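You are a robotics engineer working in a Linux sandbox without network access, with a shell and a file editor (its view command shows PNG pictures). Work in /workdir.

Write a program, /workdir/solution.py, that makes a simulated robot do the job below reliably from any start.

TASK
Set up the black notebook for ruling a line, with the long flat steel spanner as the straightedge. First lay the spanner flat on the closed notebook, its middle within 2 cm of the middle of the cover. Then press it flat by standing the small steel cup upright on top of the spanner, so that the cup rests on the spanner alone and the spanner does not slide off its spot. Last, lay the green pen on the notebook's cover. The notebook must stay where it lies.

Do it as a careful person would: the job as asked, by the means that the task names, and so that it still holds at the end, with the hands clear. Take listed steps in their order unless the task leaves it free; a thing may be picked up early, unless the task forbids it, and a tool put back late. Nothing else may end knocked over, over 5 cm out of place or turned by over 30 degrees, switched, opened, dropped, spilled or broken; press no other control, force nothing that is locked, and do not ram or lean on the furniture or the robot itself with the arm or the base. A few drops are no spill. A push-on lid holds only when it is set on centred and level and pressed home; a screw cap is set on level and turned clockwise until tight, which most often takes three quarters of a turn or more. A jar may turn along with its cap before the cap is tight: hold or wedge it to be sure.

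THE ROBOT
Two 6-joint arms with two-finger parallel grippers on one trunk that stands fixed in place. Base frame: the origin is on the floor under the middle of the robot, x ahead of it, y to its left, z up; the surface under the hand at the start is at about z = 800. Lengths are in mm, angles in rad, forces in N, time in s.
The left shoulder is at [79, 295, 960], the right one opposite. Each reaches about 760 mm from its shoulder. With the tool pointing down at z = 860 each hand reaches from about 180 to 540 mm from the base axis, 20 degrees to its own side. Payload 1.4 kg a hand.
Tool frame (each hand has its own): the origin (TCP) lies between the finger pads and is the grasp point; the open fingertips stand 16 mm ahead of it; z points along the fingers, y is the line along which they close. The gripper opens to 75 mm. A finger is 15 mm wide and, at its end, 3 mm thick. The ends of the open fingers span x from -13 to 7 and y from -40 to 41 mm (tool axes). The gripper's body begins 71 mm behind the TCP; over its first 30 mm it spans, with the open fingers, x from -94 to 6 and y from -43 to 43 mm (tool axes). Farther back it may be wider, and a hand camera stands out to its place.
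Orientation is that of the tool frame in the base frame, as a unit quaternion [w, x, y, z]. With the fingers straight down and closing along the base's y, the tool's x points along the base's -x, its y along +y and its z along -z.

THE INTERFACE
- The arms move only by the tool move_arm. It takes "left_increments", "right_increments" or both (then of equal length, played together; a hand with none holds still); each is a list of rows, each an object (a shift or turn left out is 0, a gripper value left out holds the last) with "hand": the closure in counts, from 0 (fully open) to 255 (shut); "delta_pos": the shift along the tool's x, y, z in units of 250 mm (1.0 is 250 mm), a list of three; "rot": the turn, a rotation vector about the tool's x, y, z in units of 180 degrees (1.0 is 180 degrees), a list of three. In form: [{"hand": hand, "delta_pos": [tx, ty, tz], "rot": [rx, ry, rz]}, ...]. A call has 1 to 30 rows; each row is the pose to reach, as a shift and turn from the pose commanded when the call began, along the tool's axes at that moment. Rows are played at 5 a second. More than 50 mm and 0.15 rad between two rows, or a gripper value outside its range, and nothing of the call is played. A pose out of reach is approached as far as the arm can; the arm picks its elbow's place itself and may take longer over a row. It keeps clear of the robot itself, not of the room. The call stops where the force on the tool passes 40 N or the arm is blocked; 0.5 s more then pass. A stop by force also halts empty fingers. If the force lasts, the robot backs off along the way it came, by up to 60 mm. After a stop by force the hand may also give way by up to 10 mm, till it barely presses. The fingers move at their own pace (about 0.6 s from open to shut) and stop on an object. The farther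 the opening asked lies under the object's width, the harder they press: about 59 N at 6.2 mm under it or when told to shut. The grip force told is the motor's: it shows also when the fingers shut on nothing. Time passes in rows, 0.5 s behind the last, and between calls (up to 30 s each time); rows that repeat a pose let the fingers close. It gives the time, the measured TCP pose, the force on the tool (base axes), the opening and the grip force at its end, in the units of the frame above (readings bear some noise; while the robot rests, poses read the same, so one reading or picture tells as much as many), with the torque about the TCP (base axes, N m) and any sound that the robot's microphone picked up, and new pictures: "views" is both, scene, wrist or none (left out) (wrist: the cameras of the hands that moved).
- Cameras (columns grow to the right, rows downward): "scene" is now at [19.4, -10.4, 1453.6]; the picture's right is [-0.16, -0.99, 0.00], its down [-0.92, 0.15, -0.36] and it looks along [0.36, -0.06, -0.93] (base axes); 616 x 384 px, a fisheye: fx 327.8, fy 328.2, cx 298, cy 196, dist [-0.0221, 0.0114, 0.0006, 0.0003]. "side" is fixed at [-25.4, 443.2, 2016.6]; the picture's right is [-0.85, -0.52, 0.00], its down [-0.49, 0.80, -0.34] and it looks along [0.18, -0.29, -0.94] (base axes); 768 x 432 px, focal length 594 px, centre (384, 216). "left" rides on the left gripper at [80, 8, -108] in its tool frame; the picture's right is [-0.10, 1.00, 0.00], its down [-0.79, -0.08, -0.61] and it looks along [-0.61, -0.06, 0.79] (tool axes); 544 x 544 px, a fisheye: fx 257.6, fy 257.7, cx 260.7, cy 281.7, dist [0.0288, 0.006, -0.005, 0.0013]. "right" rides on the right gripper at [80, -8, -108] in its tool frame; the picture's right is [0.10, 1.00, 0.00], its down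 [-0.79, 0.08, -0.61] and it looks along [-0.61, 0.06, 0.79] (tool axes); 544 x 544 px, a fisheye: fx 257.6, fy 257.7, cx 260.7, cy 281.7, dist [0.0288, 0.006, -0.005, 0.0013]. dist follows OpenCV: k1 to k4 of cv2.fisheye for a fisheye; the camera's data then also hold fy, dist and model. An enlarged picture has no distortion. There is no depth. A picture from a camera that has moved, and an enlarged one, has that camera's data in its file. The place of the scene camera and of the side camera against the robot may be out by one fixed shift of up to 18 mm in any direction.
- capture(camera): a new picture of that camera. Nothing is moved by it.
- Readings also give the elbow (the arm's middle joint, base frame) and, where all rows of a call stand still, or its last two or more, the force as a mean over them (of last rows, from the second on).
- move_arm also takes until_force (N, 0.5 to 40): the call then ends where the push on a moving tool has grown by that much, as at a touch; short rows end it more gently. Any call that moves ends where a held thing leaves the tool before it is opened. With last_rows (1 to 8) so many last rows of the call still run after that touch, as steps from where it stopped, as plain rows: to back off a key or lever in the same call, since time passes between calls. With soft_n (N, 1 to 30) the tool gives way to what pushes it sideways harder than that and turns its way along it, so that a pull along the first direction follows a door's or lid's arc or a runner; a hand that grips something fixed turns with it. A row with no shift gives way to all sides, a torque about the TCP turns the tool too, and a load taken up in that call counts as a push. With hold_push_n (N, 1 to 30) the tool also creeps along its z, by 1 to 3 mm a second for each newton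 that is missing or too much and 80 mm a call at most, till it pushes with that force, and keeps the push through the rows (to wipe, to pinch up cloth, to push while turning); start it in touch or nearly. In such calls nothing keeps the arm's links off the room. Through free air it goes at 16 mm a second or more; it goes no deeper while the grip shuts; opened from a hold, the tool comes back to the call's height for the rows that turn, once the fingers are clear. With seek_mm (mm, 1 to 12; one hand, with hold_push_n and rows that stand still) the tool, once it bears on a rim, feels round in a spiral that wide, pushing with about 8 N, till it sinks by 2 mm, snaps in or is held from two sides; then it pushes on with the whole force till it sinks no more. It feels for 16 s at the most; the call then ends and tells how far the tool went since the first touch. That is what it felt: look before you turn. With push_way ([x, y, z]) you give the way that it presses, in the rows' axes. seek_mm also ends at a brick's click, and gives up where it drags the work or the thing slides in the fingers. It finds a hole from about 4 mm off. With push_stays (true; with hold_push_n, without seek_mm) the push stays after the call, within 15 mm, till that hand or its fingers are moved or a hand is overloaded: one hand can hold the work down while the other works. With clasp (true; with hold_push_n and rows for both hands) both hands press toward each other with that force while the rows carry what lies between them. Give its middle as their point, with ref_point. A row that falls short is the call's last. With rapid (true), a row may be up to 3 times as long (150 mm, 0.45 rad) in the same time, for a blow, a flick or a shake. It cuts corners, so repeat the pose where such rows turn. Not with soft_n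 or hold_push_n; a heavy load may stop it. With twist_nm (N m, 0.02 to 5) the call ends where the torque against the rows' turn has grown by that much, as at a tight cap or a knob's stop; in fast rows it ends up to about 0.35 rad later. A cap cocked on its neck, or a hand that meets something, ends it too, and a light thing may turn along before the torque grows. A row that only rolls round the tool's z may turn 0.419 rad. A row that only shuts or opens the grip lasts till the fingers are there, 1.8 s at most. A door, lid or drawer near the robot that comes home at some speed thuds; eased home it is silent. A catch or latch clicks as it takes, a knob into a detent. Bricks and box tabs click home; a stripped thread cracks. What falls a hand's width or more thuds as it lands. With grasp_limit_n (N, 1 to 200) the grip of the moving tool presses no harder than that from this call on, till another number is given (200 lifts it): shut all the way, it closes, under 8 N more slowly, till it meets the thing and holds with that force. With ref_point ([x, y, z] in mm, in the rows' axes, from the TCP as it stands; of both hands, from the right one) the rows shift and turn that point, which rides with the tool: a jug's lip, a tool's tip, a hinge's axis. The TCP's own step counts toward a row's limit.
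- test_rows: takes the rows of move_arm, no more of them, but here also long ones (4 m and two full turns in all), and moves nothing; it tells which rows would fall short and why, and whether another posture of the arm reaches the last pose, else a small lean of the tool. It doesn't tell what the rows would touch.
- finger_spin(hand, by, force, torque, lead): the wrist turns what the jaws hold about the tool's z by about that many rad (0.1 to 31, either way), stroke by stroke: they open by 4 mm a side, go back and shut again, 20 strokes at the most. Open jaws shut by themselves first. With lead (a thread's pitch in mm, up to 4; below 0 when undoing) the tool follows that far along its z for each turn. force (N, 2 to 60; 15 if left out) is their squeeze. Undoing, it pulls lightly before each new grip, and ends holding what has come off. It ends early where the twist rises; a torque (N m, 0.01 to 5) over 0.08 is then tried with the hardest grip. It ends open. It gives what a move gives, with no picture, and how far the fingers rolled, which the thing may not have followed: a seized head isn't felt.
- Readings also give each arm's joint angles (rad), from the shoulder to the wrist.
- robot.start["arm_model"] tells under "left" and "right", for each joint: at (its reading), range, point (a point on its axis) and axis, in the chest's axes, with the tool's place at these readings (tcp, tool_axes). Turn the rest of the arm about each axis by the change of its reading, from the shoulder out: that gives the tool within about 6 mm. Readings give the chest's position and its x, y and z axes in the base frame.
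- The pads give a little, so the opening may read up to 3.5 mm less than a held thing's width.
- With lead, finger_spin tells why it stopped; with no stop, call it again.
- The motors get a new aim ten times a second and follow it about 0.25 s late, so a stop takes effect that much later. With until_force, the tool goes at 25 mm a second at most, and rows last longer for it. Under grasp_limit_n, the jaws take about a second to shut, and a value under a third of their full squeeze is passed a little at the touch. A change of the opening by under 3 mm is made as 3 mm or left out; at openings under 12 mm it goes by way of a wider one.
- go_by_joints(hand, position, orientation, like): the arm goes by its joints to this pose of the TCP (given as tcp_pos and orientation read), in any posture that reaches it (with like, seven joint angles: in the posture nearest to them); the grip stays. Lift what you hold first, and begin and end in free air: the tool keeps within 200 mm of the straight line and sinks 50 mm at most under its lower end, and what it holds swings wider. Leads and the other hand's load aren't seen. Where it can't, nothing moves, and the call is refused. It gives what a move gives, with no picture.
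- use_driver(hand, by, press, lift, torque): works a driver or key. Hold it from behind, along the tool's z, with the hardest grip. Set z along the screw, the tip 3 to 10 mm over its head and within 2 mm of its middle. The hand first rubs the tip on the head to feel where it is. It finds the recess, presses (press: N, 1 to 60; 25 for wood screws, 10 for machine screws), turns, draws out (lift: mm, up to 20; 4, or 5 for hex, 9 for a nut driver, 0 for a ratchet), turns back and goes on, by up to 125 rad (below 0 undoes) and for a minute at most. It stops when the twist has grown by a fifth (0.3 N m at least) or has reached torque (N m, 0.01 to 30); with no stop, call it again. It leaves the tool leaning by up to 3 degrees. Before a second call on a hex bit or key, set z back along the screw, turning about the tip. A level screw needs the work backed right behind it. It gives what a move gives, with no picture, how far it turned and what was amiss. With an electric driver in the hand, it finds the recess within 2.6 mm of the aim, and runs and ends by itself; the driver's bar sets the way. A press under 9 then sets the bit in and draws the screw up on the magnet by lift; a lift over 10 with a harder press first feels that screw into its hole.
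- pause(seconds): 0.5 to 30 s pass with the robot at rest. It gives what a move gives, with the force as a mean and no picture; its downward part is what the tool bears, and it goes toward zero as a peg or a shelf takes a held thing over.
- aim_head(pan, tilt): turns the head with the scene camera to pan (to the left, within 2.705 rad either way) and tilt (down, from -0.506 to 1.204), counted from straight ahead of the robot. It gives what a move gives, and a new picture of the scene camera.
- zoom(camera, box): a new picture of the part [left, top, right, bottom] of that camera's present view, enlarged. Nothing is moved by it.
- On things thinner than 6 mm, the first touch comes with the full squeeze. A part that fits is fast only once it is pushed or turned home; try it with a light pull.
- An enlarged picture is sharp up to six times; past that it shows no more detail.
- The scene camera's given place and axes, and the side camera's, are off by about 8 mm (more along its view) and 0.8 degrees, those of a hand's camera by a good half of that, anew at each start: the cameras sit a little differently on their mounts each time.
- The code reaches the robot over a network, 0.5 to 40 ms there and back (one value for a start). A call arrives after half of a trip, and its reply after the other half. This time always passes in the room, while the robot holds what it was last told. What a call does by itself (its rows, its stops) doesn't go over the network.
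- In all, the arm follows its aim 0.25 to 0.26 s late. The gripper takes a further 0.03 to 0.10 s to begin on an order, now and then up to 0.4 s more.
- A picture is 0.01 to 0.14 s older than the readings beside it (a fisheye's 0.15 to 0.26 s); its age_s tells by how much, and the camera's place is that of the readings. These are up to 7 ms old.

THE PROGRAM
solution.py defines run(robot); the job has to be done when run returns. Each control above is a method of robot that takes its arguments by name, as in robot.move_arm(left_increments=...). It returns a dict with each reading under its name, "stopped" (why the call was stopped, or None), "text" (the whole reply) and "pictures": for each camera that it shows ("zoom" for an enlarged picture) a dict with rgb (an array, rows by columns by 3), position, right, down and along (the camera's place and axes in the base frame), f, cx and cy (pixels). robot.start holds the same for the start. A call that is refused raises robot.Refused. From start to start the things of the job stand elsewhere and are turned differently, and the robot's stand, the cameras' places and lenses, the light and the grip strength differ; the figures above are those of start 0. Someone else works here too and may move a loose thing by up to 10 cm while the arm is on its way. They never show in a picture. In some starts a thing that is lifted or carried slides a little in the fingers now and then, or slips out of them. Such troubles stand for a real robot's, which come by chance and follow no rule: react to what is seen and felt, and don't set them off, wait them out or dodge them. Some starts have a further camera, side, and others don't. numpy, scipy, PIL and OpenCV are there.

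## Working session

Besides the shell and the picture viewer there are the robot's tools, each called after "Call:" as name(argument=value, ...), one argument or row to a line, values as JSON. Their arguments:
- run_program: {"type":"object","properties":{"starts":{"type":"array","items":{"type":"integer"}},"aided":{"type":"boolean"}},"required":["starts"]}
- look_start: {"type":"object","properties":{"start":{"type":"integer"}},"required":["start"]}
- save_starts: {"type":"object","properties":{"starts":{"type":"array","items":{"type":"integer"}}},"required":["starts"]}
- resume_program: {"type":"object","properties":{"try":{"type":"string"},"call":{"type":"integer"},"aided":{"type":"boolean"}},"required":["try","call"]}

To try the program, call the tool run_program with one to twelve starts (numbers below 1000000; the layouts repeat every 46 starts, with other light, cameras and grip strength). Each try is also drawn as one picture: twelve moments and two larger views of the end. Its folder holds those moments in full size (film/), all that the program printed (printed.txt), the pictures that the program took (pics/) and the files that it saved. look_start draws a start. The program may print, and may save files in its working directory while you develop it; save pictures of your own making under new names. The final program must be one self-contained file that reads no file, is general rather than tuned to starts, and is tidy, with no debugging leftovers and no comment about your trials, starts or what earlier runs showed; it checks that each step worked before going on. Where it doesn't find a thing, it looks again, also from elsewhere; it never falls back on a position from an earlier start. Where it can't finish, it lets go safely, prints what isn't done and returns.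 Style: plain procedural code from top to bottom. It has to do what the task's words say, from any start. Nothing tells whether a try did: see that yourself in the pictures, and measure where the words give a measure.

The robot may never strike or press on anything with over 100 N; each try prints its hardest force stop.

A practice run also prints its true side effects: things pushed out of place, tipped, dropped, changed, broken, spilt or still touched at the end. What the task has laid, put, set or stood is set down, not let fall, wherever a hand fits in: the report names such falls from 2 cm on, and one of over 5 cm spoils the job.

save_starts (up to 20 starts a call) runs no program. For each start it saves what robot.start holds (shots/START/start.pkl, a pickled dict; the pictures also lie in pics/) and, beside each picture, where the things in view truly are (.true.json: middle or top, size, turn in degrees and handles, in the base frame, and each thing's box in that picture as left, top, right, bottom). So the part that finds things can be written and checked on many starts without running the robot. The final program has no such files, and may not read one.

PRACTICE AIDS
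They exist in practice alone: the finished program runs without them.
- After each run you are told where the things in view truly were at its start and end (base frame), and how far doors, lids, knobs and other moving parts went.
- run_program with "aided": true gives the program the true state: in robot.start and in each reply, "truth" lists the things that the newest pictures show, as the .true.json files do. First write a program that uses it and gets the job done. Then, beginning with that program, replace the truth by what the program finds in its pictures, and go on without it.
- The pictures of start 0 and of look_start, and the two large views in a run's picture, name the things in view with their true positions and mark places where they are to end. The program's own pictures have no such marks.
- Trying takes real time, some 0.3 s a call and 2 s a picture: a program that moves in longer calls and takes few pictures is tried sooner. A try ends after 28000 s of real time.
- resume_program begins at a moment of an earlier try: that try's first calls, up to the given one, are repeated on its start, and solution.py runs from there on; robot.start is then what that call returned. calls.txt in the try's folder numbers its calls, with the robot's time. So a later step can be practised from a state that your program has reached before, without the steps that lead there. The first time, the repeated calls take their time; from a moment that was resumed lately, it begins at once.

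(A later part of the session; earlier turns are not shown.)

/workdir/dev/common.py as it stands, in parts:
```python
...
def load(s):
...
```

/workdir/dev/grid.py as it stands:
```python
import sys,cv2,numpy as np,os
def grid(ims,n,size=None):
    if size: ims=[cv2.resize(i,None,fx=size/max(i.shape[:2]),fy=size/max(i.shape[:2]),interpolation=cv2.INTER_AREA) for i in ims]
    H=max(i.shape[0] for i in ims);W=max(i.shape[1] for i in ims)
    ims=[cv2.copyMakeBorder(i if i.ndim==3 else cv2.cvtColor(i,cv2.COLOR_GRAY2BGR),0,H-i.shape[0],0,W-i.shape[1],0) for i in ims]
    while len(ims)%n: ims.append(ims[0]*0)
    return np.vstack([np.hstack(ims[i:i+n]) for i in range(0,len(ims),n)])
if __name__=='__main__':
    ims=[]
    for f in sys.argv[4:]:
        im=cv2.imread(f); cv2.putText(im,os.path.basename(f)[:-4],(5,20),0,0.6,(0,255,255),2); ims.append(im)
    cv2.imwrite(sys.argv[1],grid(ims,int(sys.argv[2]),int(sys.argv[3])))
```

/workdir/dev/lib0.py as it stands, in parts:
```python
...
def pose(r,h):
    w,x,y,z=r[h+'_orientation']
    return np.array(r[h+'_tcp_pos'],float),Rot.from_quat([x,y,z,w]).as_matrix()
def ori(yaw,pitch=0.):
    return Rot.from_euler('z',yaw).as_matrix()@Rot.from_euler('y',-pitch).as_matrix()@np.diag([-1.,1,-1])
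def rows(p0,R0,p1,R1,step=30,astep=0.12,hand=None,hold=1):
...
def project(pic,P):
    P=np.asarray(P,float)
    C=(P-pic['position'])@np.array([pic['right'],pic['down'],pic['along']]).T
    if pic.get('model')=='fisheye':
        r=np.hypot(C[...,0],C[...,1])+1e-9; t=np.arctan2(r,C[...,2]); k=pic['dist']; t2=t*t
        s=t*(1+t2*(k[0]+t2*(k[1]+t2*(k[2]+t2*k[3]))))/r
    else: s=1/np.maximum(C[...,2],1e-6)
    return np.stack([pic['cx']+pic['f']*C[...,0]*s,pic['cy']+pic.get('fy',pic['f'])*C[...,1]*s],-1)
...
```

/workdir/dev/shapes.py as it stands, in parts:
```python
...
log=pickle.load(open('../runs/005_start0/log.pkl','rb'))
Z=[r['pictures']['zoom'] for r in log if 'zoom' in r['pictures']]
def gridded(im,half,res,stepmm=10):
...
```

View /workdir/dev/g.png

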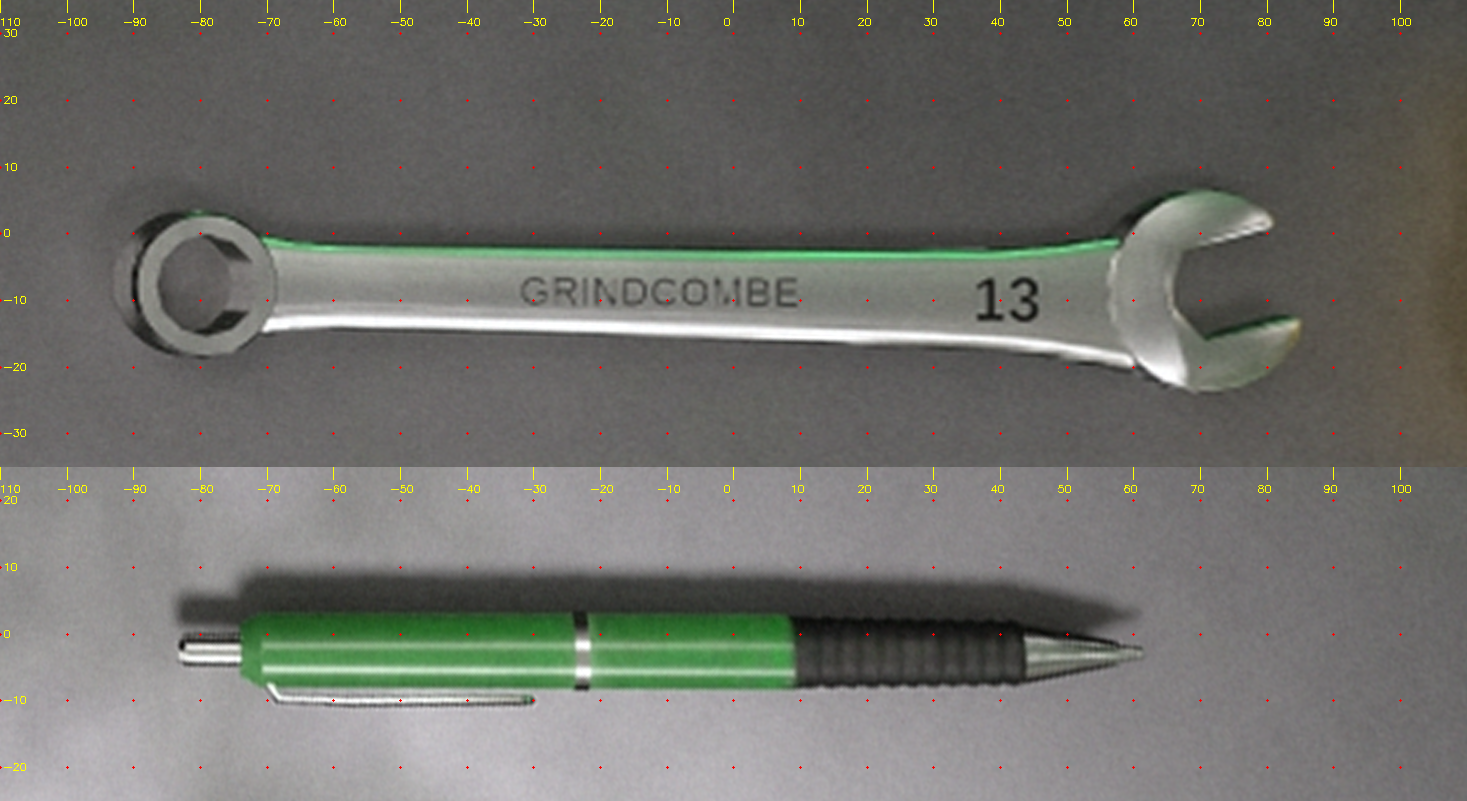

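View /workdir/dev/g2.png

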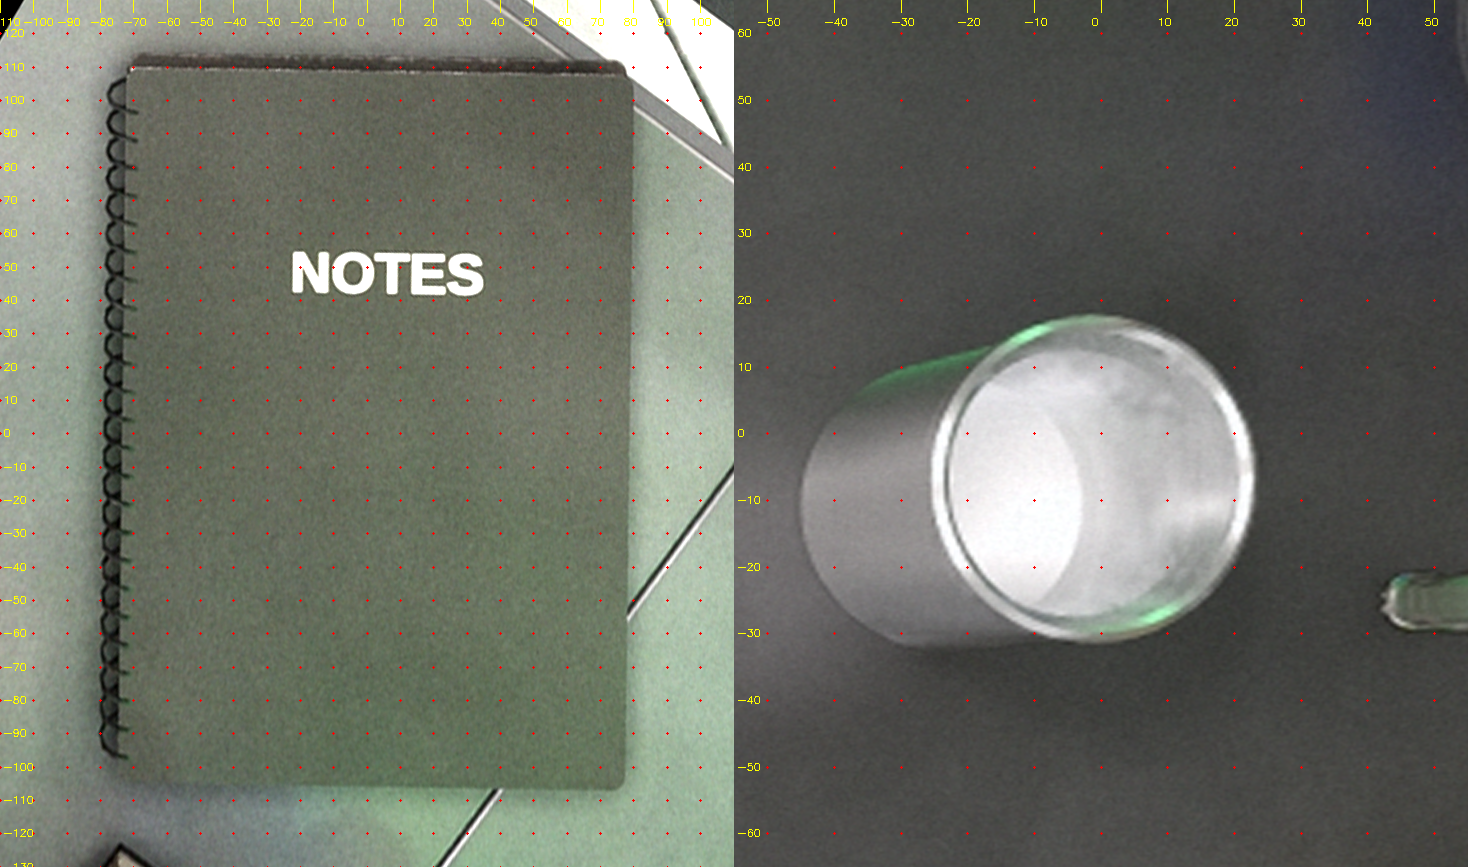

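```bash
cd /workdir; cat > solution.py <<'E'
import sys,os
sys.path.insert(0,'/workdir/dev')
from lib0 import *
def run(robot):
    log=[]
    r=robot.start
    log.append(r)
    T={t['name']:t for t in r['truth']}
    cmd={h:pose(r,h) for h in ('left','right')}
    def go(h,p,R,step=35,**k):
        p=np.array(p,float)
        rs=rows(*cmd[h],p,R,step=step,hand=k.pop('hand',None),hold=k.pop('hold',1))
        r=robot.move_arm(**{h+'_increments':rs},**k)
        cmd[h]=(p,R)
        pm,Rm=pose(r,h)
        print(h,p,np.round(pm-p,1),np.round(np.degrees(Rot.from_matrix(Rm@R.T).as_rotvec()),1),r['stopped'],r['time'])
        log.append(r)
        return r
    go('left',[250,480,1000],ori(0.3))
    r=go('right',[250,-480,1000],ori(-0.3))
    r=robot.aim_head(pan=0,tilt=1.05);log.append(r)
    for box in ([110,110,310,310],[270,110,470,310]):
        r=robot.zoom(camera='scene',box=box);log.append(r)
    c={n:np.array(T[n]['centre']) for n in ('log book','pen','steel sample cup','spanner')}
    b=c['log book'];cu=c['steel sample cup'];s=c['spanner'];p=c['pen']
    az=lambda p,y0: np.arctan2(p[1]-y0,p[0]-60)
    up=lambda p,z,dx=0: [p[0]+dx,p[1],z]
    for pp,yaw,pit in [(up(b,950,20),0,0.1),(up(b,920),az(b,300)+1.0,0.3),(up(b,920),az(b,300)-1.0,0.3),(up(b,880),az(b,300),0.3),(up(cu,910,-20),az(cu,300),0.4),(up(cu,880,-20),az(cu,300),0.4),([350,-30,900],0,0.3),([350,-30,900],-1.0,0.3)]:
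        r=go('left',pp,ori(yaw,pit),views='wrist')
    go('left',[250,480,1000],ori(0.3))
    for pp,yaw,pit in [(up(p,930),0,0.3),(up(p,870),1.0,0.3),(up(s,930),0,0.3),(up(s,875),0,0.3),(up(cu,910,-20),az(cu,-300),0.4),([350,30,930],1.0,0.2)]:
        r=go('right',pp,ori(yaw,pit),views='wrist')
    pickle.dump(log,open('log.pkl','wb'))
E
```

```text
(no output)
```

Call:
run_program(
  starts=[1,4,10],
  aided=true,
)

```text
start 1: the program ran to its end; ended at 42 s after 20 calls; force stops 0; side effects: none; picture: runs/006_start1/film.png
truly, at the start (base frame, mm): spanner middle [345.0, -176.0, 804.0], turned 0.0 degrees; log book middle [436.0, 125.0, 806.0], turned -30.0 degrees; steel sample cup middle [441.0, -68.0, 820.0], turned 23.0 degrees; pen middle [420.0, -348.0, 805.0], turned -87.0 degrees; cup drawer middle [437.0, 44.0, 662.0], slid to 0.0 (shut 0.0, open 400.0); jar lid middle [642.0, 25.0, 859.0], turned -90.0 degrees; jar lid middle [642.0, 110.0, 859.0], turned -90.0 degrees; limestone jar middle [642.0, 25.0, 831.0], turned -90.0 degrees; vial cap middle [628.0, 202.0, 865.0], turned -90.0 degrees; iron ore jar middle [642.0, 110.0, 831.0], turned -90.0 degrees; rejected sample vial middle [628.0, 202.0, 835.0], turned -90.0 degrees; vial cap middle [628.0, 244.0, 865.0], turned -90.0 degrees; sponge middle [657.0, -150.0, 816.0]; dosed sample vial middle [628.0, 244.0, 835.0], turned -90.0 degrees; oven door middle [686.0, -371.0, 1144.0], turned to 0.0 degrees (shut 0.0, open 110.0); vial cap middle [628.0, 286.0, 865.0], turned -90.0 degrees
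truly, at the end (base frame, mm): spanner middle [345.0, -176.0, 804.0], turned 0.0 degrees; log book middle [436.0, 125.0, 806.0], turned -30.0 degrees; steel sample cup middle [505.0, -115.0, 820.0], turned 25.0 degrees; pen middle [420.0, -348.0, 805.0], turned -87.0 degrees; cup drawer middle [437.0, 44.0, 662.0], slid to 0.0 (shut 0.0, open 400.0); jar lid middle [642.0, 25.0, 859.0], turned -90.0 degrees; limestone jar middle [642.0, 25.0, 831.0], turned -90.0 degrees; jar lid middle [642.0, 110.0, 859.0], turned -90.0 degrees; iron ore jar middle [642.0, 110.0, 831.0], turned -90.0 degrees; vial cap middle [628.0, 202.0, 865.0], turned -90.0 degrees; vial cap middle [628.0, 244.0, 865.0], turned -90.0 degrees; grams dial middle [579.0, 578.0, 860.0], turned to 0.0 degrees (shut 0.0, open 100.0); dosed sample vial middle [628.0, 244.0, 835.0], turned -90.0 degrees; sponge middle [657.0, -150.0, 816.0]; sample spoon middle [677.0, -65.0, 807.0], turned 0.0 degrees; vial cap middle [628.0, 286.0, 865.0], turned -90.0 degrees
truly, parts that move: cup drawer slides from 0 (shut) to 400 (open) mm: 0 at the start, 0 to 0 on the way, 0 at the end; oven door turns from 0 (shut) to 110 (open) degrees: 0 at the start, 0 to 0 on the way, 0 at the end; front mixer button slides from 0 (shut) to 4 (open) mm: -0 at the start, -0 to -0 on the way, -0 at the end; dose button slides from 0 (shut) to 4 (open) mm: -0 at the start, -0 to -0 on the way, -0 at the end; rear mixer button slides from 0 (shut) to 4 (open) mm: -0 at the start, -0 to -0 on the way, -0 at the end; grams dial turns from 0 (shut) to 100 (open) degrees: 0 at the start, 0 to 0 on the way, 0 at the end; vial drawer slides from 0 (shut) to 400 (open) mm: 0 at the start, 0 to 0 on the way, 0 at the end; doser dial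 turns from 0 (shut) to 135 (open) degrees: 0 at the start, 0 to 0 on the way, 0 at the end
left [ 250.  480. 1000.] [ 0.6  1.9 -0.1] [ 0.8  0.  -0.2] None 3.4
right [ 250. -480. 1000.] [-1.2 -0.6  0.6] [-0.2 -0.1 -0.1] None 5.3
left [456. 125. 950.] [0.6 2.1 3.4] [-0.3 -0.7 -0. ] None 9.8
left [436. 125. 920.] [ 1.   0.8 -4.1] [0.2 0.7 0.1] None 11.5
left [436. 125. 920.] [-1.1 -0.5  1.9] [ 0.2 -0.2  0.2] None 15.7
left [436. 125. 880.] [ 0.1  1.5 -1.9] [ 0.   0.3 -0. ] None 18.2
left [421. -68. 910.] [ 0.5 -1.2  2.1] [-0.7 -0.3  0. ] None 20.2
left [421. -68. 880.] [ 2.1 -2.3  7.9] [-0.8 -0.4  0.2] None 21.1
left [350. -30. 900.] [ 2.3  0.2 -5.3] [ 0.   0.1 -0.1] None 23.3
left [350. -30. 900.] [-0.8 -0.4 -4.9] [0.8 0.1 0.2] None 25.8
left [ 250.  480. 1000.] [ 0.3 -3.4  0.7] [-0.2 -0.5 -0.1] None 29.8
right [ 420. -348.  930.] [-0.8  0.9  0.2] [-0.1  0.2  0.2] None 31.9
right [ 420. -348.  870.] [1.6 0.4 3.3] [-0.3 -0.5 -0.4] None 34.5
right [ 345. -176.  930.] [-1.3  0.5 -5.5] [-0.1  0.8  0.2] None 37.0
right [ 345. -176.  875.] [1.6 1.9 2.5] [ 0.5 -0.4  0.1] None 38.2
right [421. -68. 910.] [ 0.4 -3.   2.3] [ 0.2 -0.5 -0.5] None 40.0
right [350.  30. 930.] [ 0.2 -3.   3.6] [ 0.1 -0.3 -0.5] None 41.7

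start 4: the program ran to its end; ended at 41 s after 20 calls; force stops 0; side effects: none; picture: runs/006_start4/film.png
truly, at the start (base frame, mm): spanner middle [373.0, -84.0, 804.0], turned 0.0 degrees; log book middle [384.0, 228.0, 806.0], turned -12.0 degrees; steel sample cup middle [463.0, 52.0, 820.0], turned -120.0 degrees; pen middle [459.0, -238.0, 805.0], turned 112.0 degrees; jar lid middle [541.0, 75.0, 859.0], turned -90.0 degrees; jar lid middle [541.0, 160.0, 859.0], turned -90.0 degrees; limestone jar middle [541.0, 75.0, 831.0], turned -90.0 degrees; iron ore jar middle [541.0, 160.0, 831.0], turned -90.0 degrees; vial cap middle [527.0, 252.0, 865.0], turned -90.0 degrees; rejected sample vial middle [527.0, 252.0, 835.0], turned -90.0 degrees; cup drawer middle [387.0, 94.0, 662.0], slid to 0.0 (shut 0.0, open 400.0); vial cap middle [527.0, 294.0, 865.0], turned -90.0 degrees; dosed sample vial middle [527.0, 294.0, 835.0], turned -90.0 degrees; sponge middle [556.0, -100.0, 816.0]; vial cap middle [527.0, 336.0, 865.0], turned -90.0 degrees; sample spoon middle [576.0, -15.0, 807.0], turned 0.0 degrees
truly, at the end (base frame, mm): spanner middle [373.0, -84.0, 804.0], turned 0.0 degrees; log book middle [384.0, 228.0, 806.0], turned -12.0 degrees; steel sample cup middle [463.0, 52.0, 820.0], turned -120.0 degrees; pen middle [459.0, -238.0, 805.0], turned 112.0 degrees; jar lid middle [541.0, 75.0, 859.0], turned -90.0 degrees; limestone jar middle [541.0, 75.0, 831.0], turned -90.0 degrees; jar lid middle [541.0, 160.0, 859.0], turned -90.0 degrees; iron ore jar middle [541.0, 160.0, 831.0], turned -90.0 degrees; sponge middle [556.0, -100.0, 816.0]; sample spoon middle [576.0, -15.0, 807.0], turned 0.0 degrees;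 cup drawer middle [387.0, 94.0, 662.0], slid to 0.0 (shut 0.0, open 400.0); vial cap middle [527.0, 252.0, 865.0], turned -90.0 degrees; rejected sample vial middle [527.0, 252.0, 835.0], turned -90.0 degrees; rear mixer button middle [529.0, 476.0, 856.0], slid to -0.0 (shut 0.0, open 4.0); front mixer button middle [529.0, 524.0, 856.0], slid to -0.0 (shut 0.0, open 4.0); vial cap middle [527.0, 378.0, 865.0], turned -90.0 degrees
truly, parts that move: cup drawer slides from 0 (shut) to 400 (open) mm: 0 at the start, 0 to 0 on the way, 0 at the end; rear mixer button slides from 0 (shut) to 4 (open) mm: -0 at the start, -0 to -0 on the way, -0 at the end; front mixer button slides from 0 (shut) to 4 (open) mm: -0 at the start, -0 to -0 on the way, -0 at the end; dose button slides from 0 (shut) to 4 (open) mm: -0 at the start, -0 to -0 on the way, -0 at the end; grams dial turns from 0 (shut) to 100 (open) degrees: 0 at the start, 0 to 0 on the way, 0 at the end; bench scale tare button slides from 0 (shut) to 2 (open) mm: -0 at the start, -0 to -0 on the way, -0 at the end; doser dial turns from 0 (shut) to 135 (open) degrees: 0 at the start, 0 to 0 on the way, 0 at the end; oven door turns from 0 (shut) to 110 (open) degrees: 0 at the start, 0 to 0 on the way, 0 at the end
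left [ 250.  480. 1000.] [-2.  -1.3 -0.7] [ 0.4 -0.4  0.1] None 3.1
right [ 250. -480. 1000.] [0.6 1.4 2.2] [-0.4 -0.1  0.4] None 4.5
left [404. 228. 950.] [0.6 1.6 1.4] [-0.4 -0.1  0.2] None 8.5
left [384. 228. 920.] [ 1.8  0.  -1.9] [ 0.1  0.4 -0.1] None 10.6
left [384. 228. 920.] [-1.9  0.5 -0.4] [ 0.2 -0.4  0.1] None 14.8
left [384. 228. 880.] [ 3.4 -0.1  4.7] [-0.1 -0.9 -0.3] None 17.3
left [443.  52. 910.] [2.1 3.6 3.1] [-0.3 -0.6  0.6] None 19.3
left [443.  52. 880.] [2.6 3.3 8.7] [-0.3 -0.7  0.5] None 20.2
left [350. -30. 900.] [-0.1  2.5  1.6] [-0.4  0.1 -0.2] None 21.9
left [350. -30. 900.] [-0.8 -0.5 -4.6] [0.6 0.1 0.2] None 24.5
left [ 250.  480. 1000.] [-0.2  0.6  0.8] [ 0.2 -0.8  0.1] None 28.4
right [ 459. -238.  930.] [-1.6  1.2  2.9] [0.1 0.1 0.1] None 31.2
right [ 459. -238.  870.] [3.4 1.9 5.4] [-0.1 -0.9 -0.1] None 33.7
right [373. -84. 930.] [-0.9 -1.3 -4. ] [-0.   0.5  0.2] None 36.3
right [373. -84. 875.] [1.  0.6 6.7] [ 0.6 -0.5  0.3] None 37.4
right [443.  52. 910.] [ 3.  -0.6  5.6] [ 0.2 -0.9 -0.7] None 39.6
right [350.  30. 930.] [ 3.   0.4 -2.1] [-0.2  0.1 -0.6] None 40.9

start 10: the program ran to its end; ended at 41 s after 20 calls; force stops 0; side effects: none; picture: runs/006_start10/film.png
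truly, at the start (base frame, mm): spanner middle [435.0, -213.0, 804.0], turned 0.0 degrees; log book middle [334.0, 143.0, 806.0], turned -105.0 degrees; steel sample cup middle [457.0, -24.0, 820.0], turned 162.0 degrees; pen middle [402.0, -348.0, 805.0], turned 101.0 degrees; jar lid middle [572.0, 25.0, 859.0], turned -90.0 degrees; jar lid middle [572.0, 110.0, 859.0], turned -90.0 degrees; limestone jar middle [572.0, 25.0, 831.0], turned -90.0 degrees; oven door middle [636.0, -371.0, 1144.0], turned to 0.0 degrees (shut 0.0, open 110.0); cup drawer middle [387.0, 44.0, 662.0], slid to 0.0 (shut 0.0, open 400.0); iron ore jar middle [572.0, 110.0, 831.0], turned -90.0 degrees; vial cap middle [558.0, 202.0, 865.0], turned -90.0 degrees; sponge middle [587.0, -150.0, 816.0]; rejected sample vial middle [558.0, 202.0, 835.0], turned -90.0 degrees; vial cap middle [558.0, 244.0, 865.0], turned -90.0 degrees; dosed sample vial middle [558.0, 244.0, 835.0], turned -90.0 degrees; oven switch middle [641.0, -543.0, 1083.0], turned to 0.0 degrees (shut 0.0, open 60.0)
truly, at the end (base frame, mm): spanner middle [435.0, -213.0, 804.0], turned 0.0 degrees; log book middle [334.0, 143.0, 806.0], turned -105.0 degrees; steel sample cup middle [457.0, -24.0, 820.0], turned 162.0 degrees; pen middle [402.0, -348.0, 805.0], turned 101.0 degrees; jar lid middle [572.0, 25.0, 859.0], turned -90.0 degrees; limestone jar middle [572.0, 25.0, 831.0], turned -90.0 degrees; jar lid middle [572.0, 110.0, 859.0], turned -90.0 degrees; iron ore jar middle [572.0, 110.0, 831.0], turned -90.0 degrees; cup drawer middle [387.0, 44.0, 662.0], slid to 0.0 (shut 0.0, open 400.0); vial cap middle [558.0, 202.0, 865.0], turned -90.0 degrees; rejected sample vial middle [558.0, 202.0,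 835.0], turned -90.0 degrees; vial cap middle [558.0, 244.0, 865.0], turned -90.0 degrees; sponge middle [587.0, -150.0, 816.0]; dosed sample vial middle [558.0, 244.0, 835.0], turned -90.0 degrees; front mixer button middle [529.0, 474.0, 856.0], slid to -0.0 (shut 0.0, open 4.0); sample spoon middle [607.0, -65.0, 807.0], turned 0.0 degrees
truly, parts that move: oven door turns from 0 (shut) to 110 (open) degrees: 0 at the start, 0 to 0 on the way, 0 at the end; cup drawer slides from 0 (shut) to 400 (open) mm: 0 at the start, 0 to 0 on the way, 0 at the end; oven switch turns from 0 (shut) to 60 (open) degrees: 0 at the start, 0 to 0 on the way, 0 at the end; front mixer button slides from 0 (shut) to 4 (open) mm: -0 at the start, -0 to -0 on the way, -0 at the end; dose button slides from 0 (shut) to 4 (open) mm: -0 at the start, -0 to -0 on the way, -0 at the end; rear mixer button slides from 0 (shut) to 4 (open) mm: -0 at the start, -0 to -0 on the way, -0 at the end; grams dial turns from 0 (shut) to 100 (open) degrees: 0 at the start, 0 to 0 on the way, 0 at the end; doser dial turns from 0 (shut) to 135 (open) degrees: 0 at the start, 0 to 0 on the way, 0 at the end
left [ 250.  480. 1000.] [-1.3 -1.7  0.8] [ 0.1  0.2 -0.1] None 3.6
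right [ 250. -480. 1000.] [-3.6  1.8  0.2] [0.1 0.2 0.1] None 5.5
left [354. 143. 950.] [-2.1  1.3  0.9] [-0.2  0.3 -0.2] None 9.8
left [334. 143. 920.] [ 0.1  1.3 -2.7] [0.  0.6 0.2] None 11.5
left [334. 143. 920.] [-0.3  0.4 -0.3] [ 0.  -0.4  0.3] None 15.6
left [334. 143. 880.] [ 2.6 -0.5  4.2] [-0.3 -0.4 -0.2] None 18.1
left [437. -24. 910.] [1.3 2.  1.5] [-0.4 -0.2  0.4] None 20.1
left [437. -24. 880.] [2.1 1.6 4.6] [-0.5 -0.4  0.4] None 21.0
left [350. -30. 900.] [ 3.7 -0.4 -5.2] [0.1 0.5 0. ] None 22.9
left [350. -30. 900.] [-1.   0.3 -5. ] [0.4 0.2 0. ] None 25.4
left [ 250.  480. 1000.] [-0.5 -4.5 -2.6] [-0.1 -0.2 -0.1] None 29.4
right [ 402. -348.  930.] [0.2 1.6 5.4] [ 0.1 -0.3  0. ] None 31.5
right [ 402. -348.  870.] [ 3.5 -1.2  3.1] [-0.4 -0.5 -0.2] None 34.0
right [ 435. -213.  930.] [-2.3 -0.4  2.1] [ 0.3 -0.3  0.3] None 36.5
right [ 435. -213.  875.] [1.2 0.2 6.2] [ 0.4 -0.8  0.3] None 37.6
right [437. -24. 910.] [-3.1 -3.3  3.7] [ 0.1 -0.6 -0.8] None 39.6
right [350.  30. 930.] [-1.7 -2.4  3.2] [ 0.1 -0.3 -0.5] None 41.1
```

```bash
cd /workdir/dev; cat > vis1.py <<'E'
import numpy as np, cv2
from scipy.spatial.transform import Rotation as Rot
from lib0 import project
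TABLE=800.
def rz(a):
    c,s=np.cos(a),np.sin(a); return np.array([[c,-s,0],[s,c,0],[0,0,1.]])
def line(a,b,n,sign=0):
    a,b=np.array(a,float),np.array(b,float)
    t=(np.arange(n)+.5)/n
    d=(b-a)/np.linalg.norm(b-a)
    return np.c_[a+t[:,None]*(b-a),np.tile(d,(n,1)),np.full(n,sign)]
def arc(c,r,a0,a1,n,sign=0):
    a=np.radians(a0+(a1-a0)*(np.arange(n)+.5)/n)
    return np.c_[c[0]+r*np.cos(a),c[1]+r*np.sin(a),np.full(n,c[2]),-np.sin(a),np.cos(a),0*a,np.full(n,sign)]
def spanner():
    xs=[-65,-55,-20,30,47,60];ws=[7.1,6.4,6.6,7.2,8.0,9.7];ns=[2,8,12,4,3]
    o=[]
    for i,n in enumerate(ns):
        o.append(line([xs[i],-ws[i],4],[xs[i+1],-ws[i+1],4],n))
        o.append(line([xs[i+1],ws[i+1],4],[xs[i],ws[i],4],n))
    o+= [arc([-76.3,0,9],10.4,0,360,16),arc([-76.3,0,9],7.2,0,360,12),arc([72.7,1.3,5],14.5,50,135,7),arc([72.7,1.3,5],14.5,225,335,8),arc([72.7,1.3,6],15.5,145,215,4)]
    return np.vstack(o)
def book():
    c=[[-74,-105,11],[74,-105,11],[74,105,11],[-74,105,11]]
    o=[line(c[0],c[1],24,-1),line(c[1],c[2],32,-1),line(c[2],c[3],24,-1),line([-79,100,7],[-79,-100,7],16,-1)]
    return np.vstack(o)
def cup(eye):
    d=np.hypot(eye[0],eye[1]); az=np.arctan2(eye[1],eye[0]); h=np.arccos(min(22.5/d,1))
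    o=[arc([0,0,39],24,0,360,36,1),arc([0,0,0.5],22.3,np.degrees(az-h),np.degrees(az+h),14,1)]
    a,b=az-h,az+h
    o+=[line([22.5*np.cos(a),22.5*np.sin(a),30],[22.5*np.cos(a),22.5*np.sin(a),2],6,1),line([22.5*np.cos(b),22.5*np.sin(b),2],[22.5*np.cos(b),22.5*np.sin(b),30],6,1)]
    return np.vstack(o)
def place(M,R,t):
    return np.c_[M[:,:3]@R.T+t,M[:,3:6]@R.T,M[:,6]]
def gray(pic):
    g=pic['rgb'].astype(np.float32).mean(2)
    return np.log(g+25)
def offsets(img,pic,M,reach,mask=None):
    uv=project(pic,M[:,:3]); t=project(pic,M[:,:3]+M[:,3:6]*.5)-uv
    t/=np.linalg.norm(t,axis=1)[:,None]+1e-9
    n=np.c_[t[:,1],-t[:,0]]
    s=np.arange(-reach-1,reach+1.01,.5)
    prof=0
    for k in (-2,-1,0,1,2):
        q=(uv[:,None]+s[None,:,None]*n[:,None]+k*t[:,None]).astype(np.float32)
        prof=prof+cv2.remap(img,q[...,0],q[...,1],cv2.INTER_LINEAR,borderValue=float('nan'))/5
    g=(prof[:,4:]-prof[:,:-4]); s=s[2:-2]
    g=np.where(M[:,6:7]==0,abs(g),g*M[:,6:7])
    seen=np.isfinite(g).all(1)
    g=np.nan_to_num(g)
    w=np.maximum(g,0); w=w/(w+.25)
    pk=(g>=np.roll(g,1,1))&(g>=np.roll(g,-1,1))
    k=np.argmax(w*pk*np.exp(-.5*(s/reach)**2),1)
    i=np.arange(len(M))
    return uv,n,s[k],g[i,k]*seen,seen
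def polish(img,pic,fn,x0,sig,reaches=(12,9,6,4,3,2,2),mean=None):
    x=np.array(x0,float); sig=np.array(sig,float); mean=x.copy() if mean is None else mean
    for reach in reaches:
        uv,n,d,g,seen=offsets(img,pic,fn(x),reach)
        target=uv+n*d[:,None]; w0=np.clip(g/.1,0,1)
        for it in range(3):
            uv=project(pic,fn(x)[:,:3])
            r=((target-uv)*n).sum(1)
            J=np.array([((project(pic,fn(x+e*1e-3)[:,:3])-uv)*n).sum(1)*1e3 for e in np.diag(sig)]).T
            sc=reach/3
            w=w0/(1+(r/sc/(2 if it==0 else 1))**2)/max(sc,1)**2/4
            H=J.T@(J*w[:,None])+np.eye(len(x))
            x=x+sig*np.linalg.solve(H,J.T@(w*r)-(x-mean)/sig)
    uv,n,d,g,seen=offsets(img,pic,fn(x),2)
    ok=(abs(d)<1.6)&(g>.04)
    return x,ok,seen,np.sqrt(np.diag(np.linalg.inv(H)))*sig
def prep(pic):
    img=cv2.GaussianBlur(gray(pic),(0,0),.7)
    if pic.get('model')=='fisheye' and img.shape[0]==img.shape[1]:
        v,u=np.indices(img.shape)
        img[np.hypot(u-pic['cx'],v-pic['cy'])>285]=np.nan
        img[v>375]=np.nan
    return img
def draw(pic,M,ok=None,im=None,k=1):
    if im is None: im=cv2.resize(pic['rgb'][:,:,::-1],None,fx=k,fy=k,interpolation=cv2.INTER_CUBIC)
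    uv=(project(pic,M[:,:3])+.5)*k-.5
    for i,p in enumerate(uv):
        if np.abs(p).max()<5000: cv2.circle(im,(int(round(p[0])),int(round(p[1]))),1,(0,255,0) if ok is None or ok[i] else (0,0,255),-1)
    return im
E
cat > err.py <<'E'
from vis1 import *
from lib0 import pose
from grid import grid
import pickle,sys
rng=np.random.default_rng(0)
def scene_model(truth,eye,bx):
    o=[]
    for t in truth:
        c=np.array(t['centre']); b=np.array([c[0],c[1],800.])
        if t['name']=='spanner': o.append(place(spanner(),rz(np.radians(t['yaw'])),b+[0,-1.3,0]))
        if t['name']=='log book': R=rz(np.radians(t['yaw'])); o.append(place(book(),R,b+R@[3.5,0,0]))
        if t['name']=='steel sample cup': o.append(place(cup(eye-b),np.eye(3),b))
        if t['name']=='jar lid': o.append(place(arc([0,0,64.5],27,0,360,20),np.eye(3),b))
        if t['name']=='pen':
            o.append(place(np.vstack([line([-62,-5.3,5],[53,-5.3,5],16),line([53,5.3,5],[-15,5.3,5],10),line([19.5,-4,9],[19.5,4,9],3),line([-11.7,-4,9],[-11.7,4,9],3)]),rz(np.radians(t['yaw'])),b+rz(np.radians(t['yaw']))@[0,1,0]))
    o.append(line([bx,-500,800],[bx,500,800],50))
    return np.vstack(o)
for s in sys.argv[1:]:
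    log=pickle.load(open(f'../runs/006_start{s}/log.pkl','rb'))
    known={}
    ims=[]
    for r in log:
        for t in r.get('truth',[]):
            if t['name']=='jar lid': known[('lid',round(t['centre'][1]/20))]=t
            else: known[t['name']]=t
        for h in ('left','right'):
            if h in r['pictures'] and r is not log[0]:
                pic=r['pictures'][h]; p,R=pose(r,h)
                M=scene_model(known.values(),pic['position'],known['cup drawer']['centre'][0]-187 if 'cup drawer' in known else 200)
                def fn(x):
                    Q=Rot.from_rotvec(x[3:]).as_matrix().T
                    return place(M,Q,p-Q@(p+x[:3]))
                img=prep(pic)
                best=None
                sig=np.array([8,8,8,.06,.06,.06])
                res=[]
                for k in range(40):
                    x0=rng.normal(size=6)*sig*.6
                    x,ok,seen,sd=polish(img,pic,fn,x0,sig,(16,12,8,5,3,2),mean=np.zeros(6))
                    res.append((ok.sum(),x,ok,seen,sd))
                n,x,ok,seen,sd=max(res,key=lambda a:a[0])
                print(s,h,p.round(),np.round(r[h+'_joint angles'],1),'dp',x[:3].round(1),'drot',np.degrees(x[3:]).round(1),'tool',np.degrees(R.T@x[3:]).round(1),n,seen.sum(),sd[:3].max().round(1),np.degrees(sd[3:].max()).round(1))
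                ims.append(draw(pic,fn(x),ok)[:400])
    cv2.imwrite(f'e{s}.png',grid(ims,4,460))
E
time python3 err.py 1 4 10
```

```text
1 left [457. 127. 953.] [0.4 0.7 0.  0.9 1.4 1.6 0.4] dp [-11.5   4.3  12.4] drot [ 0.1  2.4 -2.1] tool [0.1 2.4 2.1] 230 250 1.2 0.4
1 left [437. 126. 916.] [0.4 0.5 0.  1.4 1.1 1.8 1. ] dp [-12.6  -3.5   7.1] drot [ 0.8  3.  -2.3] tool [-1.5  2.1  2.9] 147 170 1.1 0.3
1 left [435. 124. 922.] [ 0.4  0.5  0.   1.4  1.1  1.3 -1. ] dp [-0.3 14.8  6.3] drot [-0.3  1.5 -2.1] tool [ 2.1 -0.1  1.5] 261 371 0.7 0.2
1 left [436. 126. 878.] [ 0.4  0.5  0.   1.6  0.7  1.6 -0. ] dp [-11.4  11.2   7.3] drot [ 0.7  2.3 -2.1] tool [0.9 2.4 1.9] 237 277 0.6 0.3
1 left [422. -69. 912.] [0.8 0.8 0.  1.  0.9 1.6 0. ] dp [-7.9 21.2  3.3] drot [ 1.9  1.7 -2.4] tool [0.8 2.6 2.2] 251 296 0.5 0.3
1 left [423. -70. 888.] [0.8 0.8 0.  1.1 0.8 1.6 0. ] dp [-16.5  22.2  10.9] drot [ 3.8  0.1 -0.9] tool [-2.1  2.7  1.9] 221 300 0.6 0.3
1 left [352. -30. 895.] [0.9 0.6 0.  1.3 1.  1.8 0.8] dp [-11.    8.9   5.1] drot [ 2.2  2.2 -2. ] tool [-1.5  2.2  2.6] 243 338 0.6 0.2
1 left [349. -30. 895.] [ 0.9  0.6  0.   1.4  0.9  1.5 -0.1] dp [-8.6 11.7  4.5] drot [ 2.1  1.1 -1.1] tool [0.1 2.3 1.2] 163 306 1.3 0.3
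1 right [ 419. -347.  930.] [-0.1  0.3  0.   1.7  0.9  1.5 -0.1] dp [-1.2 -7.7  0.3] drot [ 3.6  0.7 -0.8] tool [-3.2  0.7  1.8] 209 249 2.1 0.4
1 right [ 422. -348.  873.] [-0.1  0.4  0.   1.8  0.8  1.3 -1.1] dp [ 2.  -6.   6.6] drot [ 2.   1.8 -1.5] tool [-2.1 -0.7  2.2] 185 306 0.9 0.2
1 right [ 344. -176.  924.] [0.4 0.1 0.  2.  0.8 1.7 0.4] dp [ 2.2 -5.9 -1.8] drot [ 2.6  1.4 -1.2] tool [-2.2  1.3  1.9] 285 352 0.9 0.4
1 right [ 347. -174.  878.] [0.4 0.1 0.  2.1 0.6 1.7 0.4] dp [ 2.  -5.3 -0.8] drot [ 2.5  1.3 -1. ] tool [-2.1  1.3  1.7] 272 313 0.7 0.3
1 right [421. -71. 912.] [0.6 0.4 0.  1.6 0.7 1.6 0. ] dp [-3.  -8.6  0.3] drot [ 2.4  1.4 -0.9] tool [-2.2 -0.   2. ] 199 263 0.8 0.2
1 right [350.  27. 934.] [ 0.8  0.6  0.   1.1  1.2  1.5 -0.1] dp [-4.2 -3.5  9.7] drot [ 1.   3.3 -2.1] tool [-2.8  0.9  2.7] 137 227 1.3 0.4
4 left [405. 230. 951.] [0.2 0.4 0.  1.5 1.2 1.6 0.2] dp [ 3.4  4.7 -1.5] drot [-0.6  1.4 -0.9] tool [0.7 1.4 0.8] 248 290 1.1 0.4
4 left [386. 228. 918.] [0.2 0.2 0.  1.8 1.  1.8 1. ] dp [ 0.6  5.3 -2.5] drot [-0.2  0.7 -1.2] tool [0.  0.7 1.3] 149 190 0.9 0.4
4 left [382. 228. 920.] [ 0.2  0.2  0.   1.9  0.9  1.3 -1. ] dp [ 6.8  1.  -4.6] drot [-0.7  2.7 -1.2] tool [3.  0.3 0.3] 253 374 0.9 0.3
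4 left [387. 228. 885.] [ 0.2  0.2  0.   2.   0.6  1.6 -0. ] dp [ 3.5  4.4 -2.1] drot [-0.2  1.2 -1. ] tool [0.8 1.2 0.8] 227 296 0.6 0.2
4 left [445.  56. 913.] [0.6 0.5 0.  1.4 0.8 1.6 0. ] dp [ 3.9  7.5 -2.3] drot [ 0.8  1.4 -0.9] tool [0.4 1.6 0.8] 232 272 0.7 0.3
4 left [446.  55. 889.] [0.6 0.5 0.  1.5 0.7 1.6 0. ] dp [ 4.1  7.9 -3. ] drot [ 0.7  1.4 -1.2] tool [0.6 1.6 1. ] 225 268 0.6 0.3
4 left [350. -28. 902.] [0.9 0.6 0.  1.4 1.  1.8 0.8] dp [ 9.2 10.6  2.1] drot [ 0.6  4.  -1.4] tool [-0.2  4.   1.5] 203 310 0.8 0.4
4 left [349. -30. 895.] [ 0.9  0.6  0.   1.4  0.9  1.5 -0.1] dp [4.1 6.9 1.4] drot [ 1.4  2.9 -1.1] tool [1.9 2.7 0.5] 208 256 0.8 0.3
4 right [ 457. -237.  933.] [0.2 0.4 0.  1.5 0.9 1.6 0.2] dp [ 0.8 -2.6 -6.3] drot [-3.8  2.6 -2.8] tool [4.4 2.6 1.6] 156 170 2.5 0.8
4 right [ 462. -236.  875.] [ 0.1  0.5  0.   1.6  0.8  1.4 -0.8] dp [-11.   -8.9  -0.5] drot [-1.1 -1.9 -5.6] tool [ 3.8 -0.   4.6] 153 284 1.6 0.4
4 right [372. -85. 926.] [0.6 0.3 0.  1.6 0.9 1.7 0.6] dp [ 14.5 -14.4  -5.5] drot [-3.9  5.1 -1.6] tool [4.2 5.2 0.4] 226 298 1.1 0.5
4 right [374. -83. 882.] [0.6 0.4 0.  1.8 0.7 1.7 0.6] dp [ 12.2 -13.8  -6. ] drot [-4.   4.9 -1.6] tool [4.3 4.9 0.4] 182 268 1.1 0.8
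4 right [446.  51. 916.] [0.7 0.8 0.  0.9 1.  1.6 0. ] dp [  7.6 -11.  -13.8] drot [-5.1  1.6 -3.3] tool [3.9 4.5 1.9] 188 228 0.5 0.2
4 right [353.  30. 928.] [ 0.8  0.7  0.   1.1  1.2  1.5 -0.1] dp [ 14.5 -12.5  -3.8] drot [-5.6  4.5 -2.1] tool [-0.2  7.1  2.2] 203 319 1.1 0.4
10 left [352. 144. 951.] [0.5 0.3 0.  1.6 1.2 1.6 0.4] dp [-7.  -2.9 -2. ] drot [ 0.9 -2.9 -3.4] tool [-0.6 -2.9  3.5] 288 324 0.9 0.3
10 left [334. 144. 917.] [0.5 0.1 0.  1.9 0.9 1.8 1. ] dp [-5.6 -7.4 -1.9] drot [ 1.2 -2.5 -3.7] tool [ 1.2 -2.7  3.5] 175 207 0.8 0.4
10 left [334. 143. 920.] [ 0.5  0.1  0.   1.9  0.9  1.3 -1. ] dp [ 4.4 -0.6 -1.4] drot [ 1.2 -3.8 -3.3] tool [-2.8  1.   4.3] 255 367 0.9 0.2
10 left [337. 142. 884.] [ 0.5  0.1  0.   2.1  0.6  1.6 -0. ] dp [-2.4 -1.2 -1.5] drot [ 1.3 -3.1 -2.8] tool [-1.7 -2.1  3.5] 250 364 0.5 0.2
10 left [438. -22. 912.] [0.7 0.7 0.  1.2 0.9 1.6 0. ] dp [-3.1  0.2 -0.4] drot [ 0.8 -3.8 -2.1] tool [-1.9 -2.5  3.1] 198 261 0.7 0.4
10 left [439. -22. 885.] [0.7 0.7 0.  1.2 0.8 1.6 0. ] dp [-3.1 -0.3 -0.4] drot [ 0.6 -4.  -2.2] tool [-1.8 -2.7  3.2] 195 260 0.6 0.4
10 left [354. -30. 895.] [0.9 0.6 0.  1.3 1.  1.8 0.8] dp [-4.7 -6.8 -1.8] drot [ 0.1 -2.8 -3.4] tool [ 0.9 -2.8  3.3] 247 296 0.8 0.3
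10 left [349. -30. 895.] [ 0.8  0.6  0.   1.4  0.9  1.5 -0.1] dp [-1.8 -1.7  5.8] drot [ 0.6 -1.9 -2.9] tool [-1.  -0.5  3.3] 217 285 0.9 0.3
10 right [ 402. -346.  935.] [-0.1  0.2  0.   1.8  0.9  1.5 -0.1] dp [-4.2  1.8  5. ] drot [ 1.4 -0.6 -1. ] tool [-1.  -0.6  1.4] 222 256 1.9 0.5
10 right [ 406. -349.  873.] [-0.2  0.3  0.   1.9  0.8  1.3 -1.1] dp [-6.6 -2.9 12.8] drot [ 0.   1.4 -0.1] tool [-1.1  0.8  0.5] 194 314 1.3 0.3
10 right [ 433. -213.  932.] [0.2 0.3 0.  1.6 0.9 1.6 0.2] dp [-2.7 -0.8  6.3] drot [ 1.3  0.5 -0.8] tool [-1.   0.5  1.1] 232 273 0.9 0.4
10 right [ 436. -213.  881.] [0.2 0.4 0.  1.8 0.7 1.6 0.2] dp [-2.8 -0.1  6. ] drot [ 1.3  0.4 -0.7] tool [-1.1  0.4  1.1] 232 265 0.6 0.3
10 right [434. -27. 914.] [0.6 0.6 0.  1.4 0.8 1.6 0. ] dp [-5.4 -2.2  5.1] drot [ 0.2  0.7 -1. ] tool [-0.1  0.5  1.1] 181 198 0.6 0.2
10 right [348.  28. 933.] [ 0.9  0.6  0.   1.1  1.2  1.5 -0.1] dp [-3.4 -2.5  5.3] drot [-0.3  1.  -1.3] tool [-0.4  0.8  1.4] 173 225 1.1 0.4
real	0m35.276s
user	0m34.991s
sys	0m0.169s
```

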